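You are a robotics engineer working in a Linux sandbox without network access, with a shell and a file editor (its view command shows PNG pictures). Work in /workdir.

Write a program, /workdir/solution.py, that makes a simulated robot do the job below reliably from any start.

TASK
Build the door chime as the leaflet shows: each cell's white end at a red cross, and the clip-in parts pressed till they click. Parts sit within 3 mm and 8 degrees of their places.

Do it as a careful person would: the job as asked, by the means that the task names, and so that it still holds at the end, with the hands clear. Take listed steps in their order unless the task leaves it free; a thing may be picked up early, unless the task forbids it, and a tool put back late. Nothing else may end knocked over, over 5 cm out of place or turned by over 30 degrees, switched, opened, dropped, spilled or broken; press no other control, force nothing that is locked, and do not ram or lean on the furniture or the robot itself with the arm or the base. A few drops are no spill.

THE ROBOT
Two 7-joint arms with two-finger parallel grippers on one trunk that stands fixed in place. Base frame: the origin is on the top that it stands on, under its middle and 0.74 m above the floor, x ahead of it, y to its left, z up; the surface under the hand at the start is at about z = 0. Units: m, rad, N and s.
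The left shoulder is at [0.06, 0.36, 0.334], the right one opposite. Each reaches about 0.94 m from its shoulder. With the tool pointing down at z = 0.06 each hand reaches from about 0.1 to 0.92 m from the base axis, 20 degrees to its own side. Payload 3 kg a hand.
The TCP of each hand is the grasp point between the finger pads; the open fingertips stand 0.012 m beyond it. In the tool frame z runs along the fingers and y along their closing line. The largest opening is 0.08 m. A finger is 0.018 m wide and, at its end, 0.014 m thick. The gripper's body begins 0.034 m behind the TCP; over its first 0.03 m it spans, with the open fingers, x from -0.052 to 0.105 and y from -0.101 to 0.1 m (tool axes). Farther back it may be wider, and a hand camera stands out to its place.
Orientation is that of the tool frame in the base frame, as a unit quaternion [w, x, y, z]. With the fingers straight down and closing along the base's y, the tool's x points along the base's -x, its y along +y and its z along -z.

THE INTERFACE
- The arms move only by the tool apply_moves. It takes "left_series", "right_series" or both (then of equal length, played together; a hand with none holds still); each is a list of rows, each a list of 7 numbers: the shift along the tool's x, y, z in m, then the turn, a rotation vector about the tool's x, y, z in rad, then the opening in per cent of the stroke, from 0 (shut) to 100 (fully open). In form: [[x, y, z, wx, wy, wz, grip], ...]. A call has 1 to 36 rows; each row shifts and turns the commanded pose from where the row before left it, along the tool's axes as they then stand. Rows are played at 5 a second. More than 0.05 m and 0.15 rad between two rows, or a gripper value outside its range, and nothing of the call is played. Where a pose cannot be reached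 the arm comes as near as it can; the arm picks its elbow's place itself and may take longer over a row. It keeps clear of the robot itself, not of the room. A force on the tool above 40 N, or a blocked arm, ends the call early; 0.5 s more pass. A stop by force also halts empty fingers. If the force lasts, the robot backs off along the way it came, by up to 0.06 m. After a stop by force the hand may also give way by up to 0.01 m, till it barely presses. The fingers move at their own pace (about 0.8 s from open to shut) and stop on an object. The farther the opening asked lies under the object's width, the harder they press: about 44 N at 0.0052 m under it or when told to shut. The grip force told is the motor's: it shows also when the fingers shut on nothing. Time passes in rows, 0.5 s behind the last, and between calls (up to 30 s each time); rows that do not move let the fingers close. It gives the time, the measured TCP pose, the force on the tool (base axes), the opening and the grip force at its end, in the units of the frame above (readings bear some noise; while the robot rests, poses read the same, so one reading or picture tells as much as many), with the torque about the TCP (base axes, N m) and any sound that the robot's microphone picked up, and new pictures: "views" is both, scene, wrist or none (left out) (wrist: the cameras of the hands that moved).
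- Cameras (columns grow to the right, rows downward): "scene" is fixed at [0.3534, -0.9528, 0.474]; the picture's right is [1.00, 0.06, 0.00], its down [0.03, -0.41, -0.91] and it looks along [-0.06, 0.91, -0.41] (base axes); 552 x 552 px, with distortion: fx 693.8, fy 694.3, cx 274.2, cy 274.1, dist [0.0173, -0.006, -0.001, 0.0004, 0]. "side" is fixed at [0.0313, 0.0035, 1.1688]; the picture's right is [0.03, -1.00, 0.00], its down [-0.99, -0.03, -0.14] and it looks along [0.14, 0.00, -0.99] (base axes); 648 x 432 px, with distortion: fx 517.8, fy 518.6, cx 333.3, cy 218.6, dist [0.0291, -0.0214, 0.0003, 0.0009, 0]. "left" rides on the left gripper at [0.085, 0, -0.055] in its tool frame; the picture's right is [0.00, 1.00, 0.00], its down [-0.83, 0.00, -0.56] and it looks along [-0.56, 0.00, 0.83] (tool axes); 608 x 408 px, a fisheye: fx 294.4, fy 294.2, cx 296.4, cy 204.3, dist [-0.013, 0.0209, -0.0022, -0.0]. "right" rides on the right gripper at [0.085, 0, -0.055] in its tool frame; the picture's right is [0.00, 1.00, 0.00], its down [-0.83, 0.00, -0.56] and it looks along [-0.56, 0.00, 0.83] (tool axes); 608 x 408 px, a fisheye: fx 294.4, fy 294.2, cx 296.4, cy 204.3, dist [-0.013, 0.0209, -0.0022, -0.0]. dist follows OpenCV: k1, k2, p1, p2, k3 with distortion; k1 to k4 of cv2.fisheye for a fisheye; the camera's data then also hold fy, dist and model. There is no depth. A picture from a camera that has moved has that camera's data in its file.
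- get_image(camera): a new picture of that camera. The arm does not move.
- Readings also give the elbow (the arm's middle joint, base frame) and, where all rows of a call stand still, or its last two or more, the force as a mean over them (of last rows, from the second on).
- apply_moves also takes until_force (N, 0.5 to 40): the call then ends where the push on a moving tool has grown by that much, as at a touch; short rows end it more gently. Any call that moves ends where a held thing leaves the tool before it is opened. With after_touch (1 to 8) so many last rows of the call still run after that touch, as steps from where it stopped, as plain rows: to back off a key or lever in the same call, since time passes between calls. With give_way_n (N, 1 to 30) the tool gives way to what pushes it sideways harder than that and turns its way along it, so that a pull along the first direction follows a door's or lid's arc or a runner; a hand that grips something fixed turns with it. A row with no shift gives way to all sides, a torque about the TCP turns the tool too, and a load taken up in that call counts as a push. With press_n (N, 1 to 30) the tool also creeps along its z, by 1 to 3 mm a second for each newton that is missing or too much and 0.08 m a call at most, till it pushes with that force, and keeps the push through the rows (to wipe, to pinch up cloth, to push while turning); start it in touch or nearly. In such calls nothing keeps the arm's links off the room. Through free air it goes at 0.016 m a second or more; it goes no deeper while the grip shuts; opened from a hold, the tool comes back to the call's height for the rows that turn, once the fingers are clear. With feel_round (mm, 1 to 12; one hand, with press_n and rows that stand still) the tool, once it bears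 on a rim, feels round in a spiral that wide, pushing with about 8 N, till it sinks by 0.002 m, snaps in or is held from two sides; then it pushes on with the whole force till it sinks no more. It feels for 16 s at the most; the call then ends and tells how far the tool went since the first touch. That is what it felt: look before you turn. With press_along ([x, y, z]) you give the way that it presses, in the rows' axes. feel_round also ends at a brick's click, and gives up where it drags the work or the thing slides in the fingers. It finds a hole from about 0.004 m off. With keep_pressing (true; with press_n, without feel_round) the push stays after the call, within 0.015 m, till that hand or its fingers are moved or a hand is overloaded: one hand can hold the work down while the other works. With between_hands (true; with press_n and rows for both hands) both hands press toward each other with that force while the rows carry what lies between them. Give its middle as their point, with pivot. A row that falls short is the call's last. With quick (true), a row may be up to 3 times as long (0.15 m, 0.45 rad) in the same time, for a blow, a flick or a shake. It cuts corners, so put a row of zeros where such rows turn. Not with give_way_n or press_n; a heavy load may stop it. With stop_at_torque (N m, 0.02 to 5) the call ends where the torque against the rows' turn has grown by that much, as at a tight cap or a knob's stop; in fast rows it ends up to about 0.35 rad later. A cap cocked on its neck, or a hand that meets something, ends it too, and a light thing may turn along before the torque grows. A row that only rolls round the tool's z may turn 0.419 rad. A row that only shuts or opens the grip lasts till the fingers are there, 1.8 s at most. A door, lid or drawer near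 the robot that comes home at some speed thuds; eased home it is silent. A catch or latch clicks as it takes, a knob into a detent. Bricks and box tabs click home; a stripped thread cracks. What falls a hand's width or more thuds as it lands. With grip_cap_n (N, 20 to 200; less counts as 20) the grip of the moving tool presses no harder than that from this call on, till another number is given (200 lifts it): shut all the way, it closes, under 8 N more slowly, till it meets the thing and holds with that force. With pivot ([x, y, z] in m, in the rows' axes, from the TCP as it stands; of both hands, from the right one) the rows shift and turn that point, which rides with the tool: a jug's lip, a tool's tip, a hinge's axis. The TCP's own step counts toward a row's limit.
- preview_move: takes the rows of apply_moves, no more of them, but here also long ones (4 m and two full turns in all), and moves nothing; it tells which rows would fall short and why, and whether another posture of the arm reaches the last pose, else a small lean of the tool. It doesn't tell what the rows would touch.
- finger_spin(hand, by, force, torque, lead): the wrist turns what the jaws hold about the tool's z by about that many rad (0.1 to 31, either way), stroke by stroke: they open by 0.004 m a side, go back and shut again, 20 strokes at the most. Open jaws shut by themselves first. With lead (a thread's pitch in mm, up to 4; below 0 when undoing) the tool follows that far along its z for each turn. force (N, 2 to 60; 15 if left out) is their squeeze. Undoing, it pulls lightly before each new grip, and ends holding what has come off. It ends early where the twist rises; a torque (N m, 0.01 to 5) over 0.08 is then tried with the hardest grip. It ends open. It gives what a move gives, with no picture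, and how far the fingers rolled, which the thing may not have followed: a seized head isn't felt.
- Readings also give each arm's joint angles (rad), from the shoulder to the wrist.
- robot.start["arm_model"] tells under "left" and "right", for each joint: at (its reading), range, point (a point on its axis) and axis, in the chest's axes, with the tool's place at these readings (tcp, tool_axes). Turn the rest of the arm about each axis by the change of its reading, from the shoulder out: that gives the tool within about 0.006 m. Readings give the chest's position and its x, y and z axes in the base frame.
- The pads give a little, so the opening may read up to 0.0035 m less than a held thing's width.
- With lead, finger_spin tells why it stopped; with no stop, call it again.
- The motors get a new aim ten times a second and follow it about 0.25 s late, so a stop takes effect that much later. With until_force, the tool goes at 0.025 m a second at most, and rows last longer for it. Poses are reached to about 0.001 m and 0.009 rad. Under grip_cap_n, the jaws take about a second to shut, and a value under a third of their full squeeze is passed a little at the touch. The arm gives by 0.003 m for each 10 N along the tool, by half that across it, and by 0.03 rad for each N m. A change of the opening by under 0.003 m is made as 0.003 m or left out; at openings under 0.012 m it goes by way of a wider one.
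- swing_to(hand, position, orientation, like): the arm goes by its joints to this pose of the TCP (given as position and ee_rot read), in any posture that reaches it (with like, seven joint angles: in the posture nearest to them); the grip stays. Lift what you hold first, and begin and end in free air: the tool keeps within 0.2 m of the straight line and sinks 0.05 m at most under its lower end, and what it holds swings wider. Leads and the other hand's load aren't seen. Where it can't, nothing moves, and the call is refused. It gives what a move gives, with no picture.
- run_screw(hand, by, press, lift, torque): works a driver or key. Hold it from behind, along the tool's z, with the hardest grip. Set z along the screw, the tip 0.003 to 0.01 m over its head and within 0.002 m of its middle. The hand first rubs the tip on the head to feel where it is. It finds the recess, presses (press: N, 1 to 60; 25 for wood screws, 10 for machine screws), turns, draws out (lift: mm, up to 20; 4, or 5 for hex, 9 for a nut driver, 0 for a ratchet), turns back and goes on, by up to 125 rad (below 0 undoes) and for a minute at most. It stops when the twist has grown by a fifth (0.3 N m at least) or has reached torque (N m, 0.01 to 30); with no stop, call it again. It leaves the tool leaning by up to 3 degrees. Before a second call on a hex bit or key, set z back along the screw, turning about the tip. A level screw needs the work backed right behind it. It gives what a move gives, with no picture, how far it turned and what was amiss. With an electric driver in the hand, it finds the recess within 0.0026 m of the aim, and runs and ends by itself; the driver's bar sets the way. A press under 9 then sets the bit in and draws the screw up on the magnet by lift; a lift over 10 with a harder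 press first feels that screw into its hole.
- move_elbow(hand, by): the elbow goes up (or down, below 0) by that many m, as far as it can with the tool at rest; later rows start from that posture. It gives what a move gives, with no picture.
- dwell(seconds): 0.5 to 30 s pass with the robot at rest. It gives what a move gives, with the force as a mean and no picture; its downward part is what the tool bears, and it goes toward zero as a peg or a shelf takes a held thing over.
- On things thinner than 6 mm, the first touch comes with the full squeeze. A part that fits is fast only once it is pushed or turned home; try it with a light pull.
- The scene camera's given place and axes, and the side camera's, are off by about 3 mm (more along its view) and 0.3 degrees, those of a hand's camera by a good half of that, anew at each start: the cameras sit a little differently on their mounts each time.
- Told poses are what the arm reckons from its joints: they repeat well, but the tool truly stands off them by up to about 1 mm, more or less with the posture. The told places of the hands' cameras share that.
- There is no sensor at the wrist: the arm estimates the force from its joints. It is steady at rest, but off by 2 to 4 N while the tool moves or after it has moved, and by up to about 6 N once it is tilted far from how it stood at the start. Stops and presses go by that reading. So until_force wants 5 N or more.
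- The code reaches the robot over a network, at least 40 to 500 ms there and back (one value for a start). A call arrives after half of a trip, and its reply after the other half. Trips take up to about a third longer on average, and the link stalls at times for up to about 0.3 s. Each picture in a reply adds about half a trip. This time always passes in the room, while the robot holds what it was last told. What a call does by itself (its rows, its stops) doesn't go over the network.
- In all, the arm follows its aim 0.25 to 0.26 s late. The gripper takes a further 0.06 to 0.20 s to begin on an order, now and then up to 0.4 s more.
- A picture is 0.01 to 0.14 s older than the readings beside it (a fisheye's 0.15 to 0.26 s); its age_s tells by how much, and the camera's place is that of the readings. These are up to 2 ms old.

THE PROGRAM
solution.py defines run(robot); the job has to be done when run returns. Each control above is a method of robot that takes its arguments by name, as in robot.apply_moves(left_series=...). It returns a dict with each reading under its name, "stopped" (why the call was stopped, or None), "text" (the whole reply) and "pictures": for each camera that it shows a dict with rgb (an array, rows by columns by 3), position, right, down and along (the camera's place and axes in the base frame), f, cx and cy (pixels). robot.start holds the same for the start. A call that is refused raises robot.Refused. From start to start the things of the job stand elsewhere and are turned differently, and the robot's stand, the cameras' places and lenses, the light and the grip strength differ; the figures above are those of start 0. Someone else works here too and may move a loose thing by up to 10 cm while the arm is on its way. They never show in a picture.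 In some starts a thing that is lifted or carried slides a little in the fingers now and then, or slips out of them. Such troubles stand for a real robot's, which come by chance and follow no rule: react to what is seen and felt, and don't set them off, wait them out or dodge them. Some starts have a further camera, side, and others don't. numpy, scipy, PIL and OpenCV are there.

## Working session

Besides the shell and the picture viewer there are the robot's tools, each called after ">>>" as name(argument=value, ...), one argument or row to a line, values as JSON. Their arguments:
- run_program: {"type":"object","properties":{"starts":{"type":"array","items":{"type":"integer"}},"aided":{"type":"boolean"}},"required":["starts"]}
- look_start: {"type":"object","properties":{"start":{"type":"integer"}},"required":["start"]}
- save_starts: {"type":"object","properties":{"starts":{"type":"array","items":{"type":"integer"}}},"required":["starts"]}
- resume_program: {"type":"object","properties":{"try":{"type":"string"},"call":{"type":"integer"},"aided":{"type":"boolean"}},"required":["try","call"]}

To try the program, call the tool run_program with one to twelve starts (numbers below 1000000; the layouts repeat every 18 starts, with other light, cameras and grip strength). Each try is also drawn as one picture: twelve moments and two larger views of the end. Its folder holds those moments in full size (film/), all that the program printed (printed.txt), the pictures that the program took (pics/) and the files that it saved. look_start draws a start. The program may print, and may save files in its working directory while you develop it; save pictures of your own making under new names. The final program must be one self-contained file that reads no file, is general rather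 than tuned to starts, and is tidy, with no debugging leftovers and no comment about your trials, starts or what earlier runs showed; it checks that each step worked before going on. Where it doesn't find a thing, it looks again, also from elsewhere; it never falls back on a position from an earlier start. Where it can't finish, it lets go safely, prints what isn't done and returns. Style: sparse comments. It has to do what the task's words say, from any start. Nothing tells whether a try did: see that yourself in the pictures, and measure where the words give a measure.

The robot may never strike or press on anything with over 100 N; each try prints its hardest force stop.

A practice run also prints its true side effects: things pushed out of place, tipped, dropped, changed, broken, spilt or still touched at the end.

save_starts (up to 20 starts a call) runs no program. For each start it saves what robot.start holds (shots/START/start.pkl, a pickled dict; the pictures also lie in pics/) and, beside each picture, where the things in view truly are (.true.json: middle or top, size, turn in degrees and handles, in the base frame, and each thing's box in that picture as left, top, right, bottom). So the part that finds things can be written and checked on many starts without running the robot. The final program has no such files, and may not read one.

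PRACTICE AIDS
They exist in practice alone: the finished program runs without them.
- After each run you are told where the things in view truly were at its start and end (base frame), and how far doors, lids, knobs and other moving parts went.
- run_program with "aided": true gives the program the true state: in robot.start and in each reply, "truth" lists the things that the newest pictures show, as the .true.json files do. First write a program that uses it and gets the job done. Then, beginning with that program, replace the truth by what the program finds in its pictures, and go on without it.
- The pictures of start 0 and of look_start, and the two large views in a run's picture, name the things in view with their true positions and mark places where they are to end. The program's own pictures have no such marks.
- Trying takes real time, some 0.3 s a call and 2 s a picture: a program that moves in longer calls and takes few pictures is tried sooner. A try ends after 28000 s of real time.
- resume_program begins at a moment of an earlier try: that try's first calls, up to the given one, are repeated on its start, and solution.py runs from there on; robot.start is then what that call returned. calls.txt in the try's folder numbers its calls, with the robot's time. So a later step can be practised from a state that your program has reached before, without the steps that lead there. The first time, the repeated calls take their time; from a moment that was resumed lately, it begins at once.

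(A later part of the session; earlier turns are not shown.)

```bash
cd /workdir; export OMP_NUM_THREADS=1; W=130 ./l2.sh 023_start81 553 640 | head -16;  W=170 ./l2.sh 023_start85 880 912 | head; python show2.py 023s81:72,77,78 023s89:58,66,67; cat src/c_wfind.py
```

```text
 553.3 inspect long resonator <long resonator (1 0 0) 0.93 0.146 4.2e-06 False>   [v077] r
 558.8 inspect long resonator <long resonator (1 0 0) 0.932 0.143 6.06e-05 False>   [v078] r
 566.9 inspect long resonator None   [v079] r
 566.9 PRINT the long resonator is not where it was; trying again
 588.8 inspect long resonator <long resonator (1 0 0) 1 0.151 0 False>   [v082] r
 594.2 inspect long resonator <long resonator (1 0 0) 0.852 0.15 6.33e-13 False>   [v083] r
 602.3 inspect long resonator None   [v084] r
 602.3 PRINT the long resonator is not where it was; trying again
 623.1 inspect long resonator <long resonator (1 0 0) 1 0.153 0 False>   [v087] r
 628.7 inspect long resonator <long resonator (1 0 0) 0.945 0.155 1.99e-10 False>   [v088] r
 636.8 inspect long resonator None   [v089] r
 636.8 PRINT the long resonator is not where it was; trying again
 898.0 locate [0.4 -1.0 -0.0 mm | -0.0 0.0 -1.0 deg] 0.938   [v103] l
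 901.3 at part [-0.4 -0.4 0.2 mm | -0.1 0.3 0.0 deg]
 902.7 width -0.0014
 911.1 PRINT no way for the left arm; trying again


# ---------------------------------------------------------------- finding things

ON_TABLE = (8 * MM, 8 * MM, FIXED, FIXED, FIXED, 0.2)
ASKEW = (8 * MM, 8 * MM, 6 * MM, 0.3, 0.3, 0.3)


def blobs(view, kind, paints, expected):
    """How far off, and where, a view has patches of those paints, of the size of such a part, that are not expected there."""
    accounted = cv2.dilate(np.isin(expected, (UNKNOWN, *paints)).astype(np.uint8), np.ones((5, 5), np.uint8))
    mask = cv2.morphologyEx((np.isin(view.paints, paints) & (accounted == 0)).astype(np.uint8), cv2.MORPH_OPEN, np.ones((3, 3), np.uint8))
    _, _, stats, centres = cv2.connectedComponentsWithStats(mask)
    places = []
    for area, ray in zip(stats[1:, cv2.CC_STAT_AREA], view.rays(centres[1:])):
        distance = (view.pose[2, 3] - 0.015) / max(-ray[2], 1e-3)
        faces = 4 * kind.body.prod() / kind.body
        if distance < 0.65 and max(faces.min() / 4, faces.max() / 25) < area * (distance / view.focal[0]) ** 2 < 2.5 * faces.sum():
            places.append((distance, view.pose[:3, 3] + ray * distance))
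    return places


class Patch:
    """A square of a view around a place, against which poses of a part are scored."""
    SIZE = 64

    def __init__(self, view, kind, place, others):
        self.view, self.kind = view, kind
        sight = place - view.pose[:3, 3]
        across = unit(np.cross(sight, view.pose[:3, 1]))
        self.steps = np.array([across, np.cross(unit(sight), across)]) * (2.6 * kind.shape.radius + 0.016) / self.SIZE
        self.rays = unit(sight + (np.indices((self.SIZE, self.SIZE)).reshape(2, -1).T - self.SIZE / 2) @ self.steps)
        self.behind = view.render(self.rays, others)
        pixels = view.project(view.pose[:3, 3] + self.rays)
        colours = view.sample(pixels)
        self.seen = view.covers(pixels) & (self.behind[1] != UNKNOWN)
        cost = paint_cost(colours, self.behind[1])
        plain = self.seen & (cost < 0.12)
        light = np.median(colours[plain].sum(1) / self.behind[2][plain].sum(1)) if plain.sum() > 200 else 1.0
        self.tones = tone(colours / np.clip(light, 0.6, 1.3))
        self.background = np.minimum(cost, 0.4)

    def gains(self, colour):
        """For each pixel, how much better that colour explains it than what lies behind the part."""
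        return self.seen * (self.background - np.minimum(np.linalg.norm(self.tones - tone(colour), axis=-1), 0.45) + 0.1)

    def gain(self, pose):
        """The summed gain of the part in that pose, and the area that it covers (square m)."""
        _, _, colour, met = self.view.render_over(self.rays, self.kind.shape, pose, self.behind)
        return np.array([self.gains(colour)[met].sum(), self.seen[met].sum()]) * np.sum(self.steps[0] ** 2)

    def slide(self, poses):
        """Shifts each pose level to where it explains the most; returns the gains and the shifted poses."""
        shape, origin, size = self.kind.shape, self.view.pose[:3, 3], self.SIZE
        paints, rises = np.repeat(np.unique(shape.paint), 3), np.tile([0, 0.5, 1], len(np.unique(shape.paint)))
        spectra = np.fft.rfft2(self.gains(shaded(paints, rises)[:, None]).reshape(-1, size, size))
        shifts = (np.indices((size, size)).reshape(2, -1).T + size // 2) % size - size // 2
        found = []
        for pose in poses:
            depth, face = shape.cast(apply(inverse(pose), origin), self.rays @ pose[:3, :3])
            rise = np.round(2 * np.clip(shape.planes[face, :3] @ pose[2, :3], 0, 1)) / 2
            masks = np.isfinite(depth) & (shape.paint[face] == paints[:, None]) & (rise == rises[:, None])
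            gains = np.fft.irfft2((spectra * np.fft.rfft2(masks.reshape(-1, size, size)).conj()).sum(0)).ravel()
            best = np.argmax(np.where(np.linalg.norm(shifts, axis=1) < size / 4, gains, -np.inf))
            sight = apply(pose, self.kind.centre) - origin
            moved = sight + shifts[best] @ self.steps
            found.append((gains[best], shifted(pose, moved * sight[2] / moved[2] - sight)))
        return found


class Sighting:
    """A fitted pose of a part. worth: colour evidence; quality: share of edges found; lead: its lead over other poses."""

    def __init__(self, kind, pose, patches, others, sigma):
        self.kind, self.sigma = kind, sigma
        self.pose, self.quality = fit([patch.view for patch in patches], kind.shape, pose, others, sigma, (5, 3, 2))
        gain, area = sum(patch.gain(self.pose) for patch in patches)
        self.match, self.lead = gain / max(area, 1e-9), 1.0
        self.worth = gain * (1 + self.quality) * (0.9 if sigma is ASKEW else 1)

    def good(self):
        return self.quality > 0.5 and self.match > (0.05 if self.quality > 0.7 else 0.12)


def turn_between(kind, first, second):
    """The least turn between two poses of a part, leaving out what its symmetry hides."""
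    if kind is CELL:
        return np.arccos(np.clip(first[:3, 0] @ second[:3, 0], -1, 1))
    if kind in (STRAP, SHORT_BAR, LONG_BAR):
        return np.arccos(np.clip(np.abs(np.sum(first[:3, :3] * second[:3, :3], 0)).min(), 0, 1))
    return min(gap(first @ twin, second)[1] for twin in kind.twins)


def identify(views, kind, place, others, floor=0.0, sigma=ON_TABLE, before=None):
    """Tries every way in which the part can lie at that place; the last view leads. A tie goes to how it lay before."""
    patches = [Patch(view, kind, place, others) for view in views]
    guesses = []
    for up in kind.rests:
        found = patches[-1].slide([kind.resting(up, yaw, place, floor) for yaw in np.arange(0, 360, 10) * DEG])
        gains = np.array([gain for gain, _ in found])
        guesses += [found[peak] for peak in np.flatnonzero((gains >= np.roll(gains, 1)) & (gains > np.roll(gains, -1)))]
    guesses.sort(key=lambda guess: -guess[0])
    sightings = []
    for gain, pose in guesses:
        if len(sightings) < 8 and gain > 0.6 * guesses[0][0] and all(turn_between(kind, pose, s.pose) > 0.3 for s in sightings):
            sightings.append(Sighting(kind, pose, patches, others, sigma))
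    if not sightings:
        return None
    for sighting in sightings:
        sighting.worth *= 1.03 if before is not None and sighting.pose[2, :3] @ before[2, :3] > 0.9 else 1
    best = max(sightings, key=lambda sighting: sighting.worth)
    rivals = [sighting.worth for sighting in sightings if turn_between(kind, sighting.pose, best.pose) > 0.5]
    best.lead = 1 - max(rivals, default=0) / max(best.worth, 1e-9)
    return best
```

View /workdir/v/a.png

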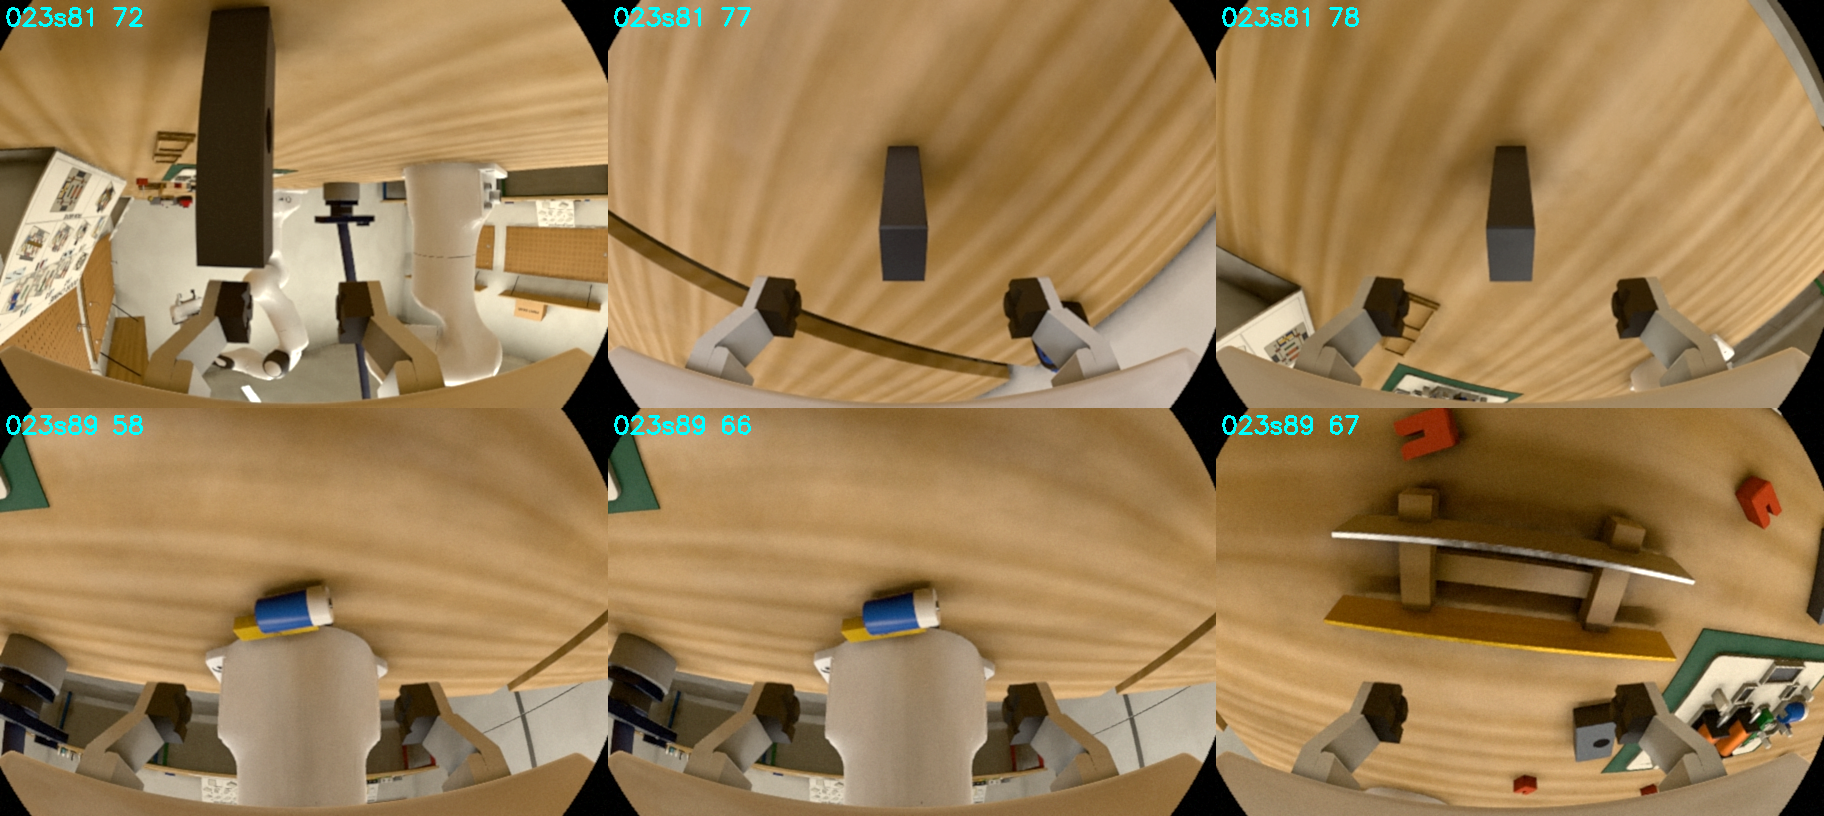

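```bash
cd /workdir; ls; wc -l src/*; cat build.sh; cat src/j_work.py
```

```text
__pycache__
ba.py
build.sh
bundle.py
cal.py
dev.py
e1.py
ed.py
exp
fake.py
fake0.py
fb.py
fb2.py
fk.sh
gt.py
ho.py
kin0.py
l2.sh
lg.sh
lib0.py
m_parts.py
m_plate.py
m_plate2.py
m_plate3.py
mksub.py
mktruth.py
nw.py
picks.py
pics
plan_test.py
plate_fit.pkl
plate_fit3.pkl
pt.py
runs
shots
show.py
show2.py
solution.py
src
src_bak1
src_bak2
src_bak3
src_bak4
src_bak5
src_bak6
src_bak7
start0
t1.py
t2.py
t3.py
t4.py
t5.py
t6.py
truth.py
v
vis.py
x.py
   133 src/a_geom.py
   123 src/b_models.py
   239 src/c_view.py
   114 src/c_wfind.py
   160 src/c_xchart.py
    86 src/d_arm.py
   119 src/e_room.py
   287 src/f_move.py
   109 src/g_grips.py
   194 src/h_bench.py
    84 src/i_plan.py
   533 src/j_work.py
  2181 total
#!/bin/bash
# build.sh [extra files]: joins the sources (and an experiment) into solution.py
cat src/*.py "$@" > solution.py; python -m py_compile solution.py && wc -l solution.py


# ---------------------------------------------------------------- looking about

CLOSE = ((0.16, 0), (0.2, 25), (0.2, -20), (0.22, 50), (0.28, 0), (0.3, 30), (0.3, 55), (0.3, -20), (0.42, 20))
WIDE = ((0.3, 25), (0.3, 0), (0.3, 55), (0.42, 20), (0.45, 0), (0.4, -10))
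ACROSS = (((0.22, 0), (0.28, 0), (0.24, -20)), ((0.22, 50), (0.3, 55), (0.24, 35)))
OVERVIEW = ((0.57, 0.47, 0.46, 10), (0.28, 0.47, 0.41, 34), (0.28, 0.15, 0.41, 34), (0.57, 0.15, 0.46, 10))
NEARLY_STILL = (3 * MM, 3 * MM, 0.5 * MM, FIXED, FIXED, 0.02)


def aimed(point, distance, lean, yaw):
    """The tool's pose at which its camera looks at a point from that distance."""
    axes = yawed(yaw, rot(lean * DEG * EY) @ DOWN)
    return frame(point - axes @ (CAMERA[:3, 3] + distance * CAMERA[:3, 2]), axes)


def heading(tool):
    return np.arctan2(-tool[0, 1], tool[1, 1])


def levelled(kind, pose, like):
    """The pose, lying as flat and as high as the other one."""
    up = up_axis(like)
    axes = Rotation.align_vectors([like[:3, :3] @ up], [pose[:3, :3] @ up])[0].as_matrix() @ pose[:3, :3]
    return frame(np.r_[apply(pose, kind.centre)[:2], apply(like, kind.centre)[2]] - axes @ kind.centre, axes)


class Scout(Bench):
    """Takes the cameras about and keeps the bench up to date."""

    def park(self, arm):
        if not arm.parked():
            arm.swing_clear(self.room(arm), [arm.parking])

    def allows(self, arm, tool):
        """Whether the robot would let the tool go to a pose close to its body, and above it."""
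        self.park(self.other(arm))
        return all("no clear posture" not in arm.preview([shifted(tool, height * EZ)]) for height in (0, RISE))

    def go(self, arm, goal, rise=0.0):
        self.park(self.other(arm))
        return arm.travel(self.room(arm), goal, rise)

    def look(self, point, stances=CLOSE, unlike=(), arms=None, facing=None):
        """A view of a point from one of the stances (distance, lean), from another side than the given views.

        facing: the heading along which, or against which, the camera had best look."""
        hand = hand_boxes(0.08)
        for (distance, lean), arm in itertools.product(stances, arms or self.arms_for(point)):
            room, away = self.room(arm, planning=True), point - arm.chain.base[:3, 3]
            handy = np.arctan2(away[1], away[0]) if arm.parked() else heading(arm.pose)
            handy = handy if facing is None else facing + np.pi * round((handy - facing) / np.pi)
            for turn in np.radians([0, 30, -30, 60, -60, 90, -90, 135, -135, 180]):
                tool = aimed(point, distance, lean, handy + turn)
                if (all(gap(tool, view.tool)[1] > 1.0 for view in unlike) and room.tool_gaps(tool[None], hand)[0] > 0.02
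                        and entries(room, tool, 0.0, hand, easy=True)):
                    arm.opening = 0.08
                    return self.go(arm, tool)
        raise Trouble("no camera can be brought there")

    def overview(self, arm, shift):
        """Views of this arm's half of the table from high up."""
        views, side = [], np.sign(arm.chain.base[1, 3])
        for x, y, distance, lean in OVERVIEW:
            with contextlib.suppress(Trouble):
                views.append(self.go(arm, aimed(np.array([x, side * y, 0]) + shift, distance, lean, 0)))
        return views

    def survey(self):
        for arm in self.arms:
            arm.draw_back()
        taken = {arm: [] for arm in self.arms[::-1]}
        for shift in ((0, 0, 0), (-0.04, 0.12, 0), (-0.04, -0.12, 0)):
            for arm in taken:
                taken[arm] += self.overview(arm, shift)
            views = sum(taken.values(), [])
            self.plate, self.leaflet = (find_plate(views), find_leaflet(views)) if views else (None, None)
            if self.plate is not None and self.leaflet is not None:
                break
        else:
            raise Trouble("the back plate or the leaflet is not to be seen")
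        for arm in self.arms:
            self.tune(arm)
            for view in taken[arm]:
                view.mount = arm.mount
        leaflet = find_leaflet(views)
        self.leaflet = self.leaflet if leaflet is None else leaflet
        self.chart_table(views)

    def tune(self, arm):
        """Finds how the camera really sits on this hand."""
        views = []
        for _ in range(3):
            with contextlib.suppress(Trouble):
                views.append(self.look(self.plate[:3, 3], ((0.2, 0), (0.24, 15), (0.28, 0), (0.3, 30)), views, [arm]))
        if len(views) > 1:
            arm.mount, self.plate = calibrate(views, self.plate, self.scene()[1:])

    def follow_plate(self, view, far=False):
        """The plate lies loose on its mat, so it is measured anew, with the parts that sit in it."""
        riders = [(kind.shape, seat) for kind, seat in self.seated if kind not in BARS]
        others = self.scene()[1 + len(riders):]
        for attempt in range(2 + far):
            pose = self.plate if attempt < 2 else find_moved_plate(view, self.plate)
            sigma, reaches = (ON_TABLE, (24, 12, 6, 3, 2)) if attempt else (NEARLY_STILL, (5, 3, 2))
            for _ in range(4):
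                last, (pose, quality) = pose, fit([view], PLATE, pose, others, sigma, reaches, riders=riders)
                if gap(last, pose)[0] < MM:
                    break
            note('plate', step_between(self.plate, pose), quality)
            if quality > 0.4:
                self.plate = frame((*pose[:2, 3], PLATE_TOP), yawed(np.arctan2(pose[1, 0], pose[0, 0])))
                return
        raise Trouble("the back plate is not where it was")

    def look_again(self, place):
        """Takes in what has changed round a place where something went wrong."""
        view = self.look(place * [1, 1, 0], WIDE)
        if np.linalg.norm((place - self.plate[:3, 3])[:2]) < 0.13:
            self.follow_plate(view, far=True)
        self.notice([view], anything=True)

    def search(self, kind, near):
        """Looks for a part: round where it was last seen, then at unknown small things, then all over the table."""
        ring = [near + 0.13 * np.array([np.cos(angle), np.sin(angle), 0]) for angle in YAWS[::4]]
        looks = [(near, WIDE), (near, CLOSE)] + [(place, WIDE) for place in ring]
        looks += [(boxes.centres[0] * [1, 1, 0], CLOSE) for boxes in self.clutter if boxes.halves.max() < 0.06 and self.clearances(boxes.centres)[0] > 0]
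        looks += [(self.plate[:3, 3] + (x, y, 0), WIDE) for y in (0, 0.28, 0.52, -0.28, -0.52) for x in (-0.13, 0.08, 0.3)]
        views = []
        for place, stances in looks:
            with contextlib.suppress(Trouble):
                views.append(self.look(place, stances, views[-1:] if stances is CLOSE else ()))
                self.notice(views[-1:])
                if kind in BARS:
                    self.notice_fallen_bar(views[-1], kind, place)
            if kind not in self.missing():
                return
        raise Trouble(f"no {kind.name} is to be seen")

    def locate(self, view, part):
        """Measures a part that lies about where it was seen last; tells whether it is there."""
        kind = part.kind
        if part.on_edge:
            chart = Chart(part.pose @ inverse(under_top(kind)), 0.125, 0.25 * MM)
            quality, top = find_bar([view], kind, chart, np.arange(-3, 3.1, 0.25), self.scene(part), np.abs(chart.offsets[..., 1]) < 0.016)
            pose, found = top @ under_top(kind), quality > 0.3
        else:
            pose, quality = fit([view], kind.shape, part.pose, self.scene(part), part.sigma, (8, 4, 2))
            found = quality > 0.5
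        note('locate', step_between(part.pose, pose), quality)
        if found:
            part.pose = pose
        return found

    def inspect_bar(self, part):
        """Measures a bar: in one view if it stands as it stood, else in two views across it. Tells whether it is there."""
        if part.on_edge and part.sigma is ON_TABLE and self.locate(self.look(part.centre, CLOSE[1:]), part):
            return True
        facing = np.arctan2(part.pose[0, 0], -part.pose[1, 0])
        views = [self.look(part.centre, stances + CLOSE, facing=facing) for stances in ACROSS]
        found = find_fallen_bar(views, part.kind, part.centre, self.scene(part))
        if found:
            part.pose, part.sigma = found
        return found is not None

    def inspect(self, part):
        """Makes sure how a part lies, or forgets it."""
        views, place = [], part.centre
        if part.kind in BARS:
            part.checked = part.checked or self.inspect_bar(part)
        while len(views) < 3 and not part.checked and part in self.loose and part.kind not in BARS:
            views.append(self.look(place, CLOSE, views))
            self.notice(views[-1:])
            sighting = self.recognise(views, part.kind.paint, place, part) if part in self.loose else None
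            note('inspect', part.kind.name, sighting and (sighting.kind.name, up_axis(sighting.pose), sighting.quality, sighting.match, sighting.lead, sighting.sigma is ASKEW))
            if sighting:
                part.kind, part.pose, part.sigma = sighting.kind, sighting.pose, sighting.sigma
                part.checked = len(views) == 3 or (sighting.lead > 0.04 and len(views) > (sighting.sigma is ASKEW))
        if part.checked:
            self.clutter = [boxes for boxes in self.clutter if boxes.distances(part.centre[None]).min() > 0]
        else:
            self.loose = [other for other in self.loose if other is not part]
            self.last_seen[part.kind] = place
            self.refuted.append(place)
            raise Trouble(f"the {part.kind.name} is not where it was")


# ---------------------------------------------------------------- the work

IN_FINGERS = (2 * MM, 0.5 * MM, FIXED, FIXED, FIXED, 0.004)
PUSHES = (15, 26, 37, 40)
NEARLY_HOME, ON_RIM = 2.5 * MM, 4.5 * MM
RETRIES = np.array([(0, 0, 0), (0, 0, 0), (0, -0.7, 0), (0, 0.7, 0), (0, -1.3, 0), (0, 1.3, 0), (-1.4, 0, 0), (1.4, 0, 0)]) * MM


class Builder(Scout):
    """Picks, puts and presses."""

    def pick(self, arm, part, grip, exactly=False):
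        arm.opening, planned = grip.opening, part.pose
        self.last_aim = (arm, planned @ grip.pose)
        view = self.go(arm, planned @ grip.pose, RISE)
        part.checked = False
        if not self.locate(view, part) or np.dot(gap(planned, part.pose), (1, 0.04)) > 8 * MM:
            raise Trouble(f"the {part.kind.name} is not where it was")
        goal = part.pose @ grip.pose
        arm.lower(goal)
        note('at part', step_between(goal, arm.pose))
        if gap(arm.pose, goal)[0] > 2.5 * MM:
            raise Trouble(f"the fingers met something on their way to the {part.kind.name}")
        arm.opening = 0.0
        view = arm.glide([arm.pose], look=exactly and part.kind not in BARS)
        note('width', arm.width - grip.width)
        if not max(grip.width - 4 * MM, 0.5 * MM) < arm.width < grip.span + 1.5 * MM:
            arm.rise(RISE, grip.opening)
            raise Trouble(f"the fingers did not get the {part.kind.name}")
        self.loose.remove(part)
        arm.held, part.jammed = part, False
        hold = inverse(part.pose) @ arm.pose
        part.in_hand = part.shown = inverse(squared(part.kind, hold, grip.across) if arm.width < grip.width + 2 * MM else hold)
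        if view:
            self.check_hold(part, view, 2 * MM)
        arm.rise(RISE)

    def check_hold(self, part, view, play):
        """Makes sure that the held part shows between the pads where it showed last."""
        pose, quality = fit([view], part.kind.shape, view.tool @ part.in_hand, self.scene(part), IN_FINGERS, (8, 4, 2), view.tool[:3, :3])
        last, part.shown = part.shown, inverse(view.tool) @ pose
        note('hold', step_between(last, part.shown), quality)
        if quality < 0.45 - 0.1 * part.setbacks or gap(last, part.shown)[0] > play + 0.5 * MM * part.setbacks:
            raise Trouble(f"the {part.kind.name} has slid in the fingers")

    def let_go(self, arm, opening, look=False):
        part, arm.held = arm.held, None
        part.pose = arm.pose @ part.in_hand
        self.loose.append(part)
        return arm.rise(RISE, opening, look)

    def carry(self, arm, pose):
        """Brings the held part over a pose, and gives the view there."""
        self.last_aim = (arm, pose @ inverse(arm.held.in_hand))
        return self.go(arm, self.last_aim[1], RISE)

    def put(self, arm, pose, opening):
        part = arm.held
        self.carry(arm, pose)
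        goal = pose @ inverse(part.in_hand)
        arm.lower(goal)
        note('put', step_between(goal, arm.pose))
        as_planned = arm.pose[2, 3] - goal[2, 3] < 3 * MM
        if arm.pose[2, 3] - goal[2, 3] > 12 * MM or (part.on_edge and not as_planned):
            raise Trouble(f"the {part.kind.name} met something on its way down")
        self.let_go(arm, opening)
        part.pose, part.sigma, part.checked = levelled(part.kind, part.pose, pose), ON_TABLE, as_planned

    def hand_over(self, part, place):
        """One hand lifts a fallen bar by its edges, and the other takes it by its faces; gives the move that is left."""
        planner, kind = Planner(self, part), part.kind
        options = [(move, grip) for move in planner.seatings(place) for grip in edge_grips(kind, part.pose)
                   if planner.reaches(self.other(move.arm), part.pose @ grip.pose, grip.opening, 0.5 * MM)]
        if not options:
            raise Trouble(f"no hand gets at the fallen {kind.name}")
        move, grip = options[(part.setbacks - 1) % len(options)]
        giver, taker = self.other(move.arm), move.arm
        side = np.sign(giver.chain.base[1, 3])
        self.pick(giver, part, grip)
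        self.go(giver, frame((0.36, 0, 0.28), rot(-side * 50 * DEG * EX) @ DOWN))
        hold = frame((0.035, 0, kind.centre[2] - kind.seat_height))
        tool = giver.pose @ frame(apply(part.in_hand, kind.centre), np.c_[-EX, side * EZ, side * EY]) @ hold
        taker.opening = 0.03
        taker.travel(self.room(taker), tool @ frame(-0.08 * EZ))
        taker.play(line(taker.pose, tool, 0.005), until_force=10)
        note('taker', step_between(tool, taker.pose))
        if gap(taker.pose, tool)[0] < 2.5 * MM:
            taker.opening = 0.0
            taker.play([taker.pose])
        note('taker', taker.width, giver.width)
        if not 0.5 * MM < taker.width < 5 * MM:
            taker.leave(0.03)
            raise Trouble(f"the {kind.name} did not pass from hand to hand")
        giver.held, taker.held = None, part
        part.in_hand, part.sigma = inverse(frame(kind.centre, move.grip.pose[:3, :3]) @ hold), ASKEW
        giver.leave(0.05)
        return move

    def push(self, arm, kind, home, forces, limit):
        """Pushes down ever harder till the part clicks, is down, or proves to stand higher than the limit.

        home: the tool's pose once all is in. Tells how far above that the tool is."""
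        arm.clicked = False
        for force in forces:
            depth = force / 2500
            arm.lower(shifted(home, -depth * EZ), force, depth + 7 * MM if force < PUSHES[-1] else 0.0)
            height = arm.pose[2, 3] - home[2, 3]
            note('push', force, step_between(home, arm.pose), arm.clicked)
            if arm.clicked or not (-3 if kind.clips else 1.2) * MM < height < limit:
                break
        return 0.0 if arm.clicked else height

    def insert(self, arm, move):
        """Takes the held part down into its seat; tells how far above home it is then."""
        part, kind = arm.held, arm.held.kind
        view = self.carry(arm, shifted(move.pose, kind.let_go * EZ))
        for offset in RETRIES:
            if kind not in BARS:
                self.check_hold(part, view, MM)
            self.follow_plate(view)
            home = self.plate @ move.seat @ inverse(part.in_hand) @ frame(offset)
            if kind.let_go:
                arm.lower(shifted(home, kind.let_go * EZ), 7, 6 * MM)
                note('bar down', step_between(home, arm.pose))
                height = arm.pose[2, 3] - home[2, 3]
            else:
                height = self.push(arm, kind, home, PUSHES[:1 if move.seat[2, 2] < 0.999 else 3], NEARLY_HOME)
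            if height < max(ON_RIM, kind.let_go + 3 * MM):
                return height
            view = arm.rise(0.02, look=True)
        raise Trouble(f"the {kind.name} does not go into its place")

    def reach_in(self, tools):
        """Brings shut fingers over one of the tool poses, which are in the plate's frame; gives the arm, and that pose in the room."""
        hand = hand_boxes(0.0)
        for arm in self.arms_for(self.plate[:3, 3]):
            room = self.room(arm, planning=True)
            for tool in sorted(tools, key=lambda tool: gap(arm.pose, self.plate @ tool)[1]):
                near = shifted(self.plate @ tool, 3 * MM * EZ)
                if room.tool_gaps(near[None], hand)[0] > 0.5 * MM and entries(room, near, 0.03, hand):
                    arm.opening = 0.0
                    self.follow_plate(self.go(arm, near, 0.03))
                    return arm, self.plate @ tool
        raise Trouble("no hand gets at the part in the plate")

    def press(self, kind, spot):
        """Presses on a part's top with shut fingers; tells how far above home it is then."""
        arm, tool = self.reach_in([spot @ frame((kind.top + FINGERTIP) * EZ, yawed(yaw, DOWN)) for yaw in YAWS[::3]])
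        height = self.push(arm, kind, tool, PUSHES[:3 + kind.clips], ON_RIM + MM * kind.clips)
        arm.rise(0.03)
        return height

    def nudge(self, kind, seat, side):
        """Pushes one end of a bar, which lies on its stop, back to where it belongs."""
        beyond = (side * (kind.body[0] + 0.024), 0, kind.top - 5 * MM + FINGERTIP)
        arm, tool = self.reach_in([seat @ frame(beyond, yawed(yaw, DOWN)) for yaw in (0, np.pi)])
        arm.lower(tool)
        start = arm.pose
        arm.play(line(start, shifted(tool, -0.0147 * side * (self.plate @ seat)[:3, 0]), 0.002), until_force=7)
        note('nudge', side, step_between(tool, start), step_between(tool, arm.pose))
        arm.glide(line(arm.pose, start))
        arm.rise(0.03)

    def press_home(self, kind, seat):
        """Presses a part, or a bar at both mounts; tells how far from home it is at worst."""
        if kind not in BARS:
            return self.press(kind, seat)
        for _ in range(3):
            heights = {side: self.press(kind, seat @ frame(side * 0.047 * EX)) for side in (1, -1)}
            if max(heights.values()) < NEARLY_HOME:
                break
            self.nudge(kind, seat, max(heights, key=heights.get))
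        return max(heights.values(), key=abs)

    def settle(self, part, place, home=False):
        """Counts a part that stands in its seat as fitted, once it is pressed home."""
        seat = min((place @ twin for twin in part.kind.twins), key=lambda seat: gap(self.plate @ seat, part.pose)[1])
        self.loose.remove(part)
        self.seated.append((part.kind, seat))
        height = 0.0
        try:
            height = 0.0 if home else self.press_home(part.kind, seat)
            if abs(height) > NEARLY_HOME:
                raise Trouble(f"the {part.kind.name} is not home")
        except Trouble:
            self.seated.pop()
            self.loose.append(part)
            part.pose, part.sigma = self.plate @ seat, ASKEW
            part.checked = part.kind in BARS and height > -NEARLY_HOME and part.setbacks < 3
            part.jammed = height > NEARLY_HOME and not part.checked
            raise

    def in_seat(self, part, place):
        pose, play = self.plate @ place, (15 if part.kind in BARS else 3) * MM
        offset = (part.centre - apply(pose, part.kind.centre)) * [1, 1, 0.5]
        return np.linalg.norm(offset) < play and turn_between(part.kind, pose, part.pose) < 8 * DEG

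    def set_down(self, arm):
        """Puts what the hand holds on the table; if that can't be done well, as gently as it can."""
        part, opening = arm.held, min(arm.width + 0.012, 0.08)
        now = arm.pose @ part.in_hand
        places = Planner(self, part).puts(arm, arm.pose, inverse(part.in_hand), opening, up_axis(now))
        back = [part.pose @ frame(aside * MM * EY) for aside in ((0, 1.5, -1.5, 3, -3) if part.on_edge else (0,))]
        for pose in itertools.chain(back * (part.sigma is ON_TABLE), itertools.islice(places, 0, 30, 12)):
            with contextlib.suppress(Trouble):
                return self.put(arm, pose, opening)
            if not self.still_holds(arm):
                return None
            arm.back_off(self.room(arm), EZ, RISE)
        spot = self.spots(self.room(arm), now[:3, 3])[0]
        with contextlib.suppress(Trouble):
            low = arm.boxes()[1].carried(arm.pose[None]).lowest().min()
            self.go(arm, shifted(arm.pose, (spot - now[:3, 3]) * [1, 1, 0] + (3 * MM - low) * EZ), RISE)
        arm.lower(shifted(arm.pose, -arm.boxes()[1].carried(arm.pose[None]).lowest().min() * EZ))
        return self.let_go(arm, opening)

    def still_holds(self, arm):
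        if arm.held and arm.width < (0.1 if arm.held.kind in BARS else 5) * MM:
            self.last_seen[arm.held.kind], arm.held = arm.pose[:3, 3] * [1, 1, 0], None
        return arm.held is not None

    def free_hands(self):
        """After a trouble: gets each hand off whatever it touches, and empties it."""
        for arm in self.arms:
            if not arm.parked() or arm.held:
                arm.play([arm.pose])
                self.still_holds(arm)
                if arm.pose[2, 3] < 0.09:
                    arm.rise(RISE)
                if self.still_holds(arm):
                    part = arm.held
                    self.set_down(arm)
                    part.checked = False

    def make_room(self, part, place):
        """Takes another part that lies close to that place out of the way."""
        for other in sorted(self.loose, key=lambda other: other.distance(place)):
            if other is not part and other.kind not in BARS and other.distance(place) < 0.1:
                self.inspect(other)
                planner = Planner(self, other)
                planner.spots = [spot for spot in planner.spots if np.linalg.norm(spot - place) > 0.16]
                move = planner.aside()
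                if move:
                    self.pick(move.arm, other, move.grip)
                    return self.put(move.arm, move.pose, move.grip.opening)
        part.checked = False
        raise Trouble(f"no way to bring the {part.kind.name} to its place")

    def choose(self, kind, place):
        """The handiest part of that kind, or one that may have been taken for another; failing that, it searches."""
        def candidates():
            return [part for part in self.loose if part.kind is kind or (part.kind.paint == kind.paint and not part.checked)]
        if not candidates() or (kind in self.missing() and kind in self.last_seen):
            try:
                self.search(kind, self.last_seen.setdefault(kind, self.plate[:3, 3]))
            finally:
                del self.last_seen[kind]
        return min(candidates(), key=lambda part: (
            part.kind is not kind, not self.in_seat(part, place), part.setbacks // 3, not part.checked,
            min(arm.strain(part.centre) + 0.3 * arm.parked() for arm in self.arms)))

    def plan(self, part, place, shunned):
        """The part's next move; where there is none, room is made for one."""
        for avoided, easy in [(shunned, True), (shunned, False), ((), False)][:2 + bool(shunned)]:
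            planner = Planner(self, part, avoided, easy)
            move = planner.toward(place)
            if move:
                return move
        return self.make_room(part, part.centre if planner.last_moves else (self.plate @ place)[:3, 3])

    def advance(self, kind, place, shunned):
        """Makes one move toward a step of the leaflet; tells whether the step is done."""
        part = self.choose(kind, place)
        part.setbacks += 1
        self.inspect(part)
        if part.kind is not kind:
            return False
        if self.in_seat(part, place) and not part.jammed:
            self.settle(part, place)
            return True
        beside = [other.kind for other in self.loose if other.distance(part.centre) < (0.04 if part.on_edge else 0.07)]
        if kind is LONG_BAR and SHORT_BAR in beside and part.setbacks % 2:
            self.install(*STEPS[-1])  # The leaflet leaves the order of the bars free.
            return False
        if kind in BARS and not part.on_edge:
            move = self.hand_over(part, place)
        else:
            move = self.plan(part, place, shunned)
            if move is None:
                return False
            note('move', kind.name, move.arm.side, part.centre, up_axis(part.pose), '->', move.pose[:3, 3], up_axis(move.pose), move.seat is not None)
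            self.pick(move.arm, part, move.grip, exactly=move.seat is not None)
        if move.seat is None:
            self.put(move.arm, move.pose, move.grip.opening)
        else:
            height = self.insert(move.arm, move)
            view = self.let_go(move.arm, move.grip.width + 4 * MM, look=kind is CELL)
            if view and not (self.locate(view, part) and self.in_seat(part, place)):
                raise Trouble("the cell does not lie as it should")
            self.settle(part, place, move.arm.clicked if kind.clips else abs(height) < 1.2 * MM)
        part.setbacks -= 1
        return move.seat is not None

    def install(self, kind, place):
        shunned, troubles, self.refuted = [], 0, []
        for _ in range(24):
            self.last_aim = None
            try:
                if self.advance(kind, place, shunned):
                    return
            except Trouble as trouble:
                print(f"{trouble}; trying again")
                troubles += 1
                if troubles > 8:
                    raise
                aim = self.last_aim
                shunned += [aim] if aim else []
                with contextlib.suppress(Trouble):
                    self.free_hands()
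                    if aim and kind not in self.missing():
                        self.look_again(aim[1][:3, 3])
        raise Trouble(f"the {kind.name} does not get to its place")

    def steps_left(self):
        return [(kind, place) for kind, place in STEPS if all(gap(place, seat)[0] > MM for _, seat in self.seated)]

    def withdraw(self):
        with contextlib.suppress(Trouble):
            self.free_hands()
        for arm in self.arms:
            with contextlib.suppress(Trouble):
                self.park(arm)


def run(robot):
    builder = Builder(robot)
    try:
        builder.survey()
        while builder.steps_left():
            builder.install(*builder.steps_left()[0])
        print("The door chime is built.")
    except Trouble as trouble:
        left = ", ".join(kind.name for kind, _ in builder.steps_left())
        print(f"Stopped, as {trouble}. Not fitted: {left}.")
    builder.withdraw()
```

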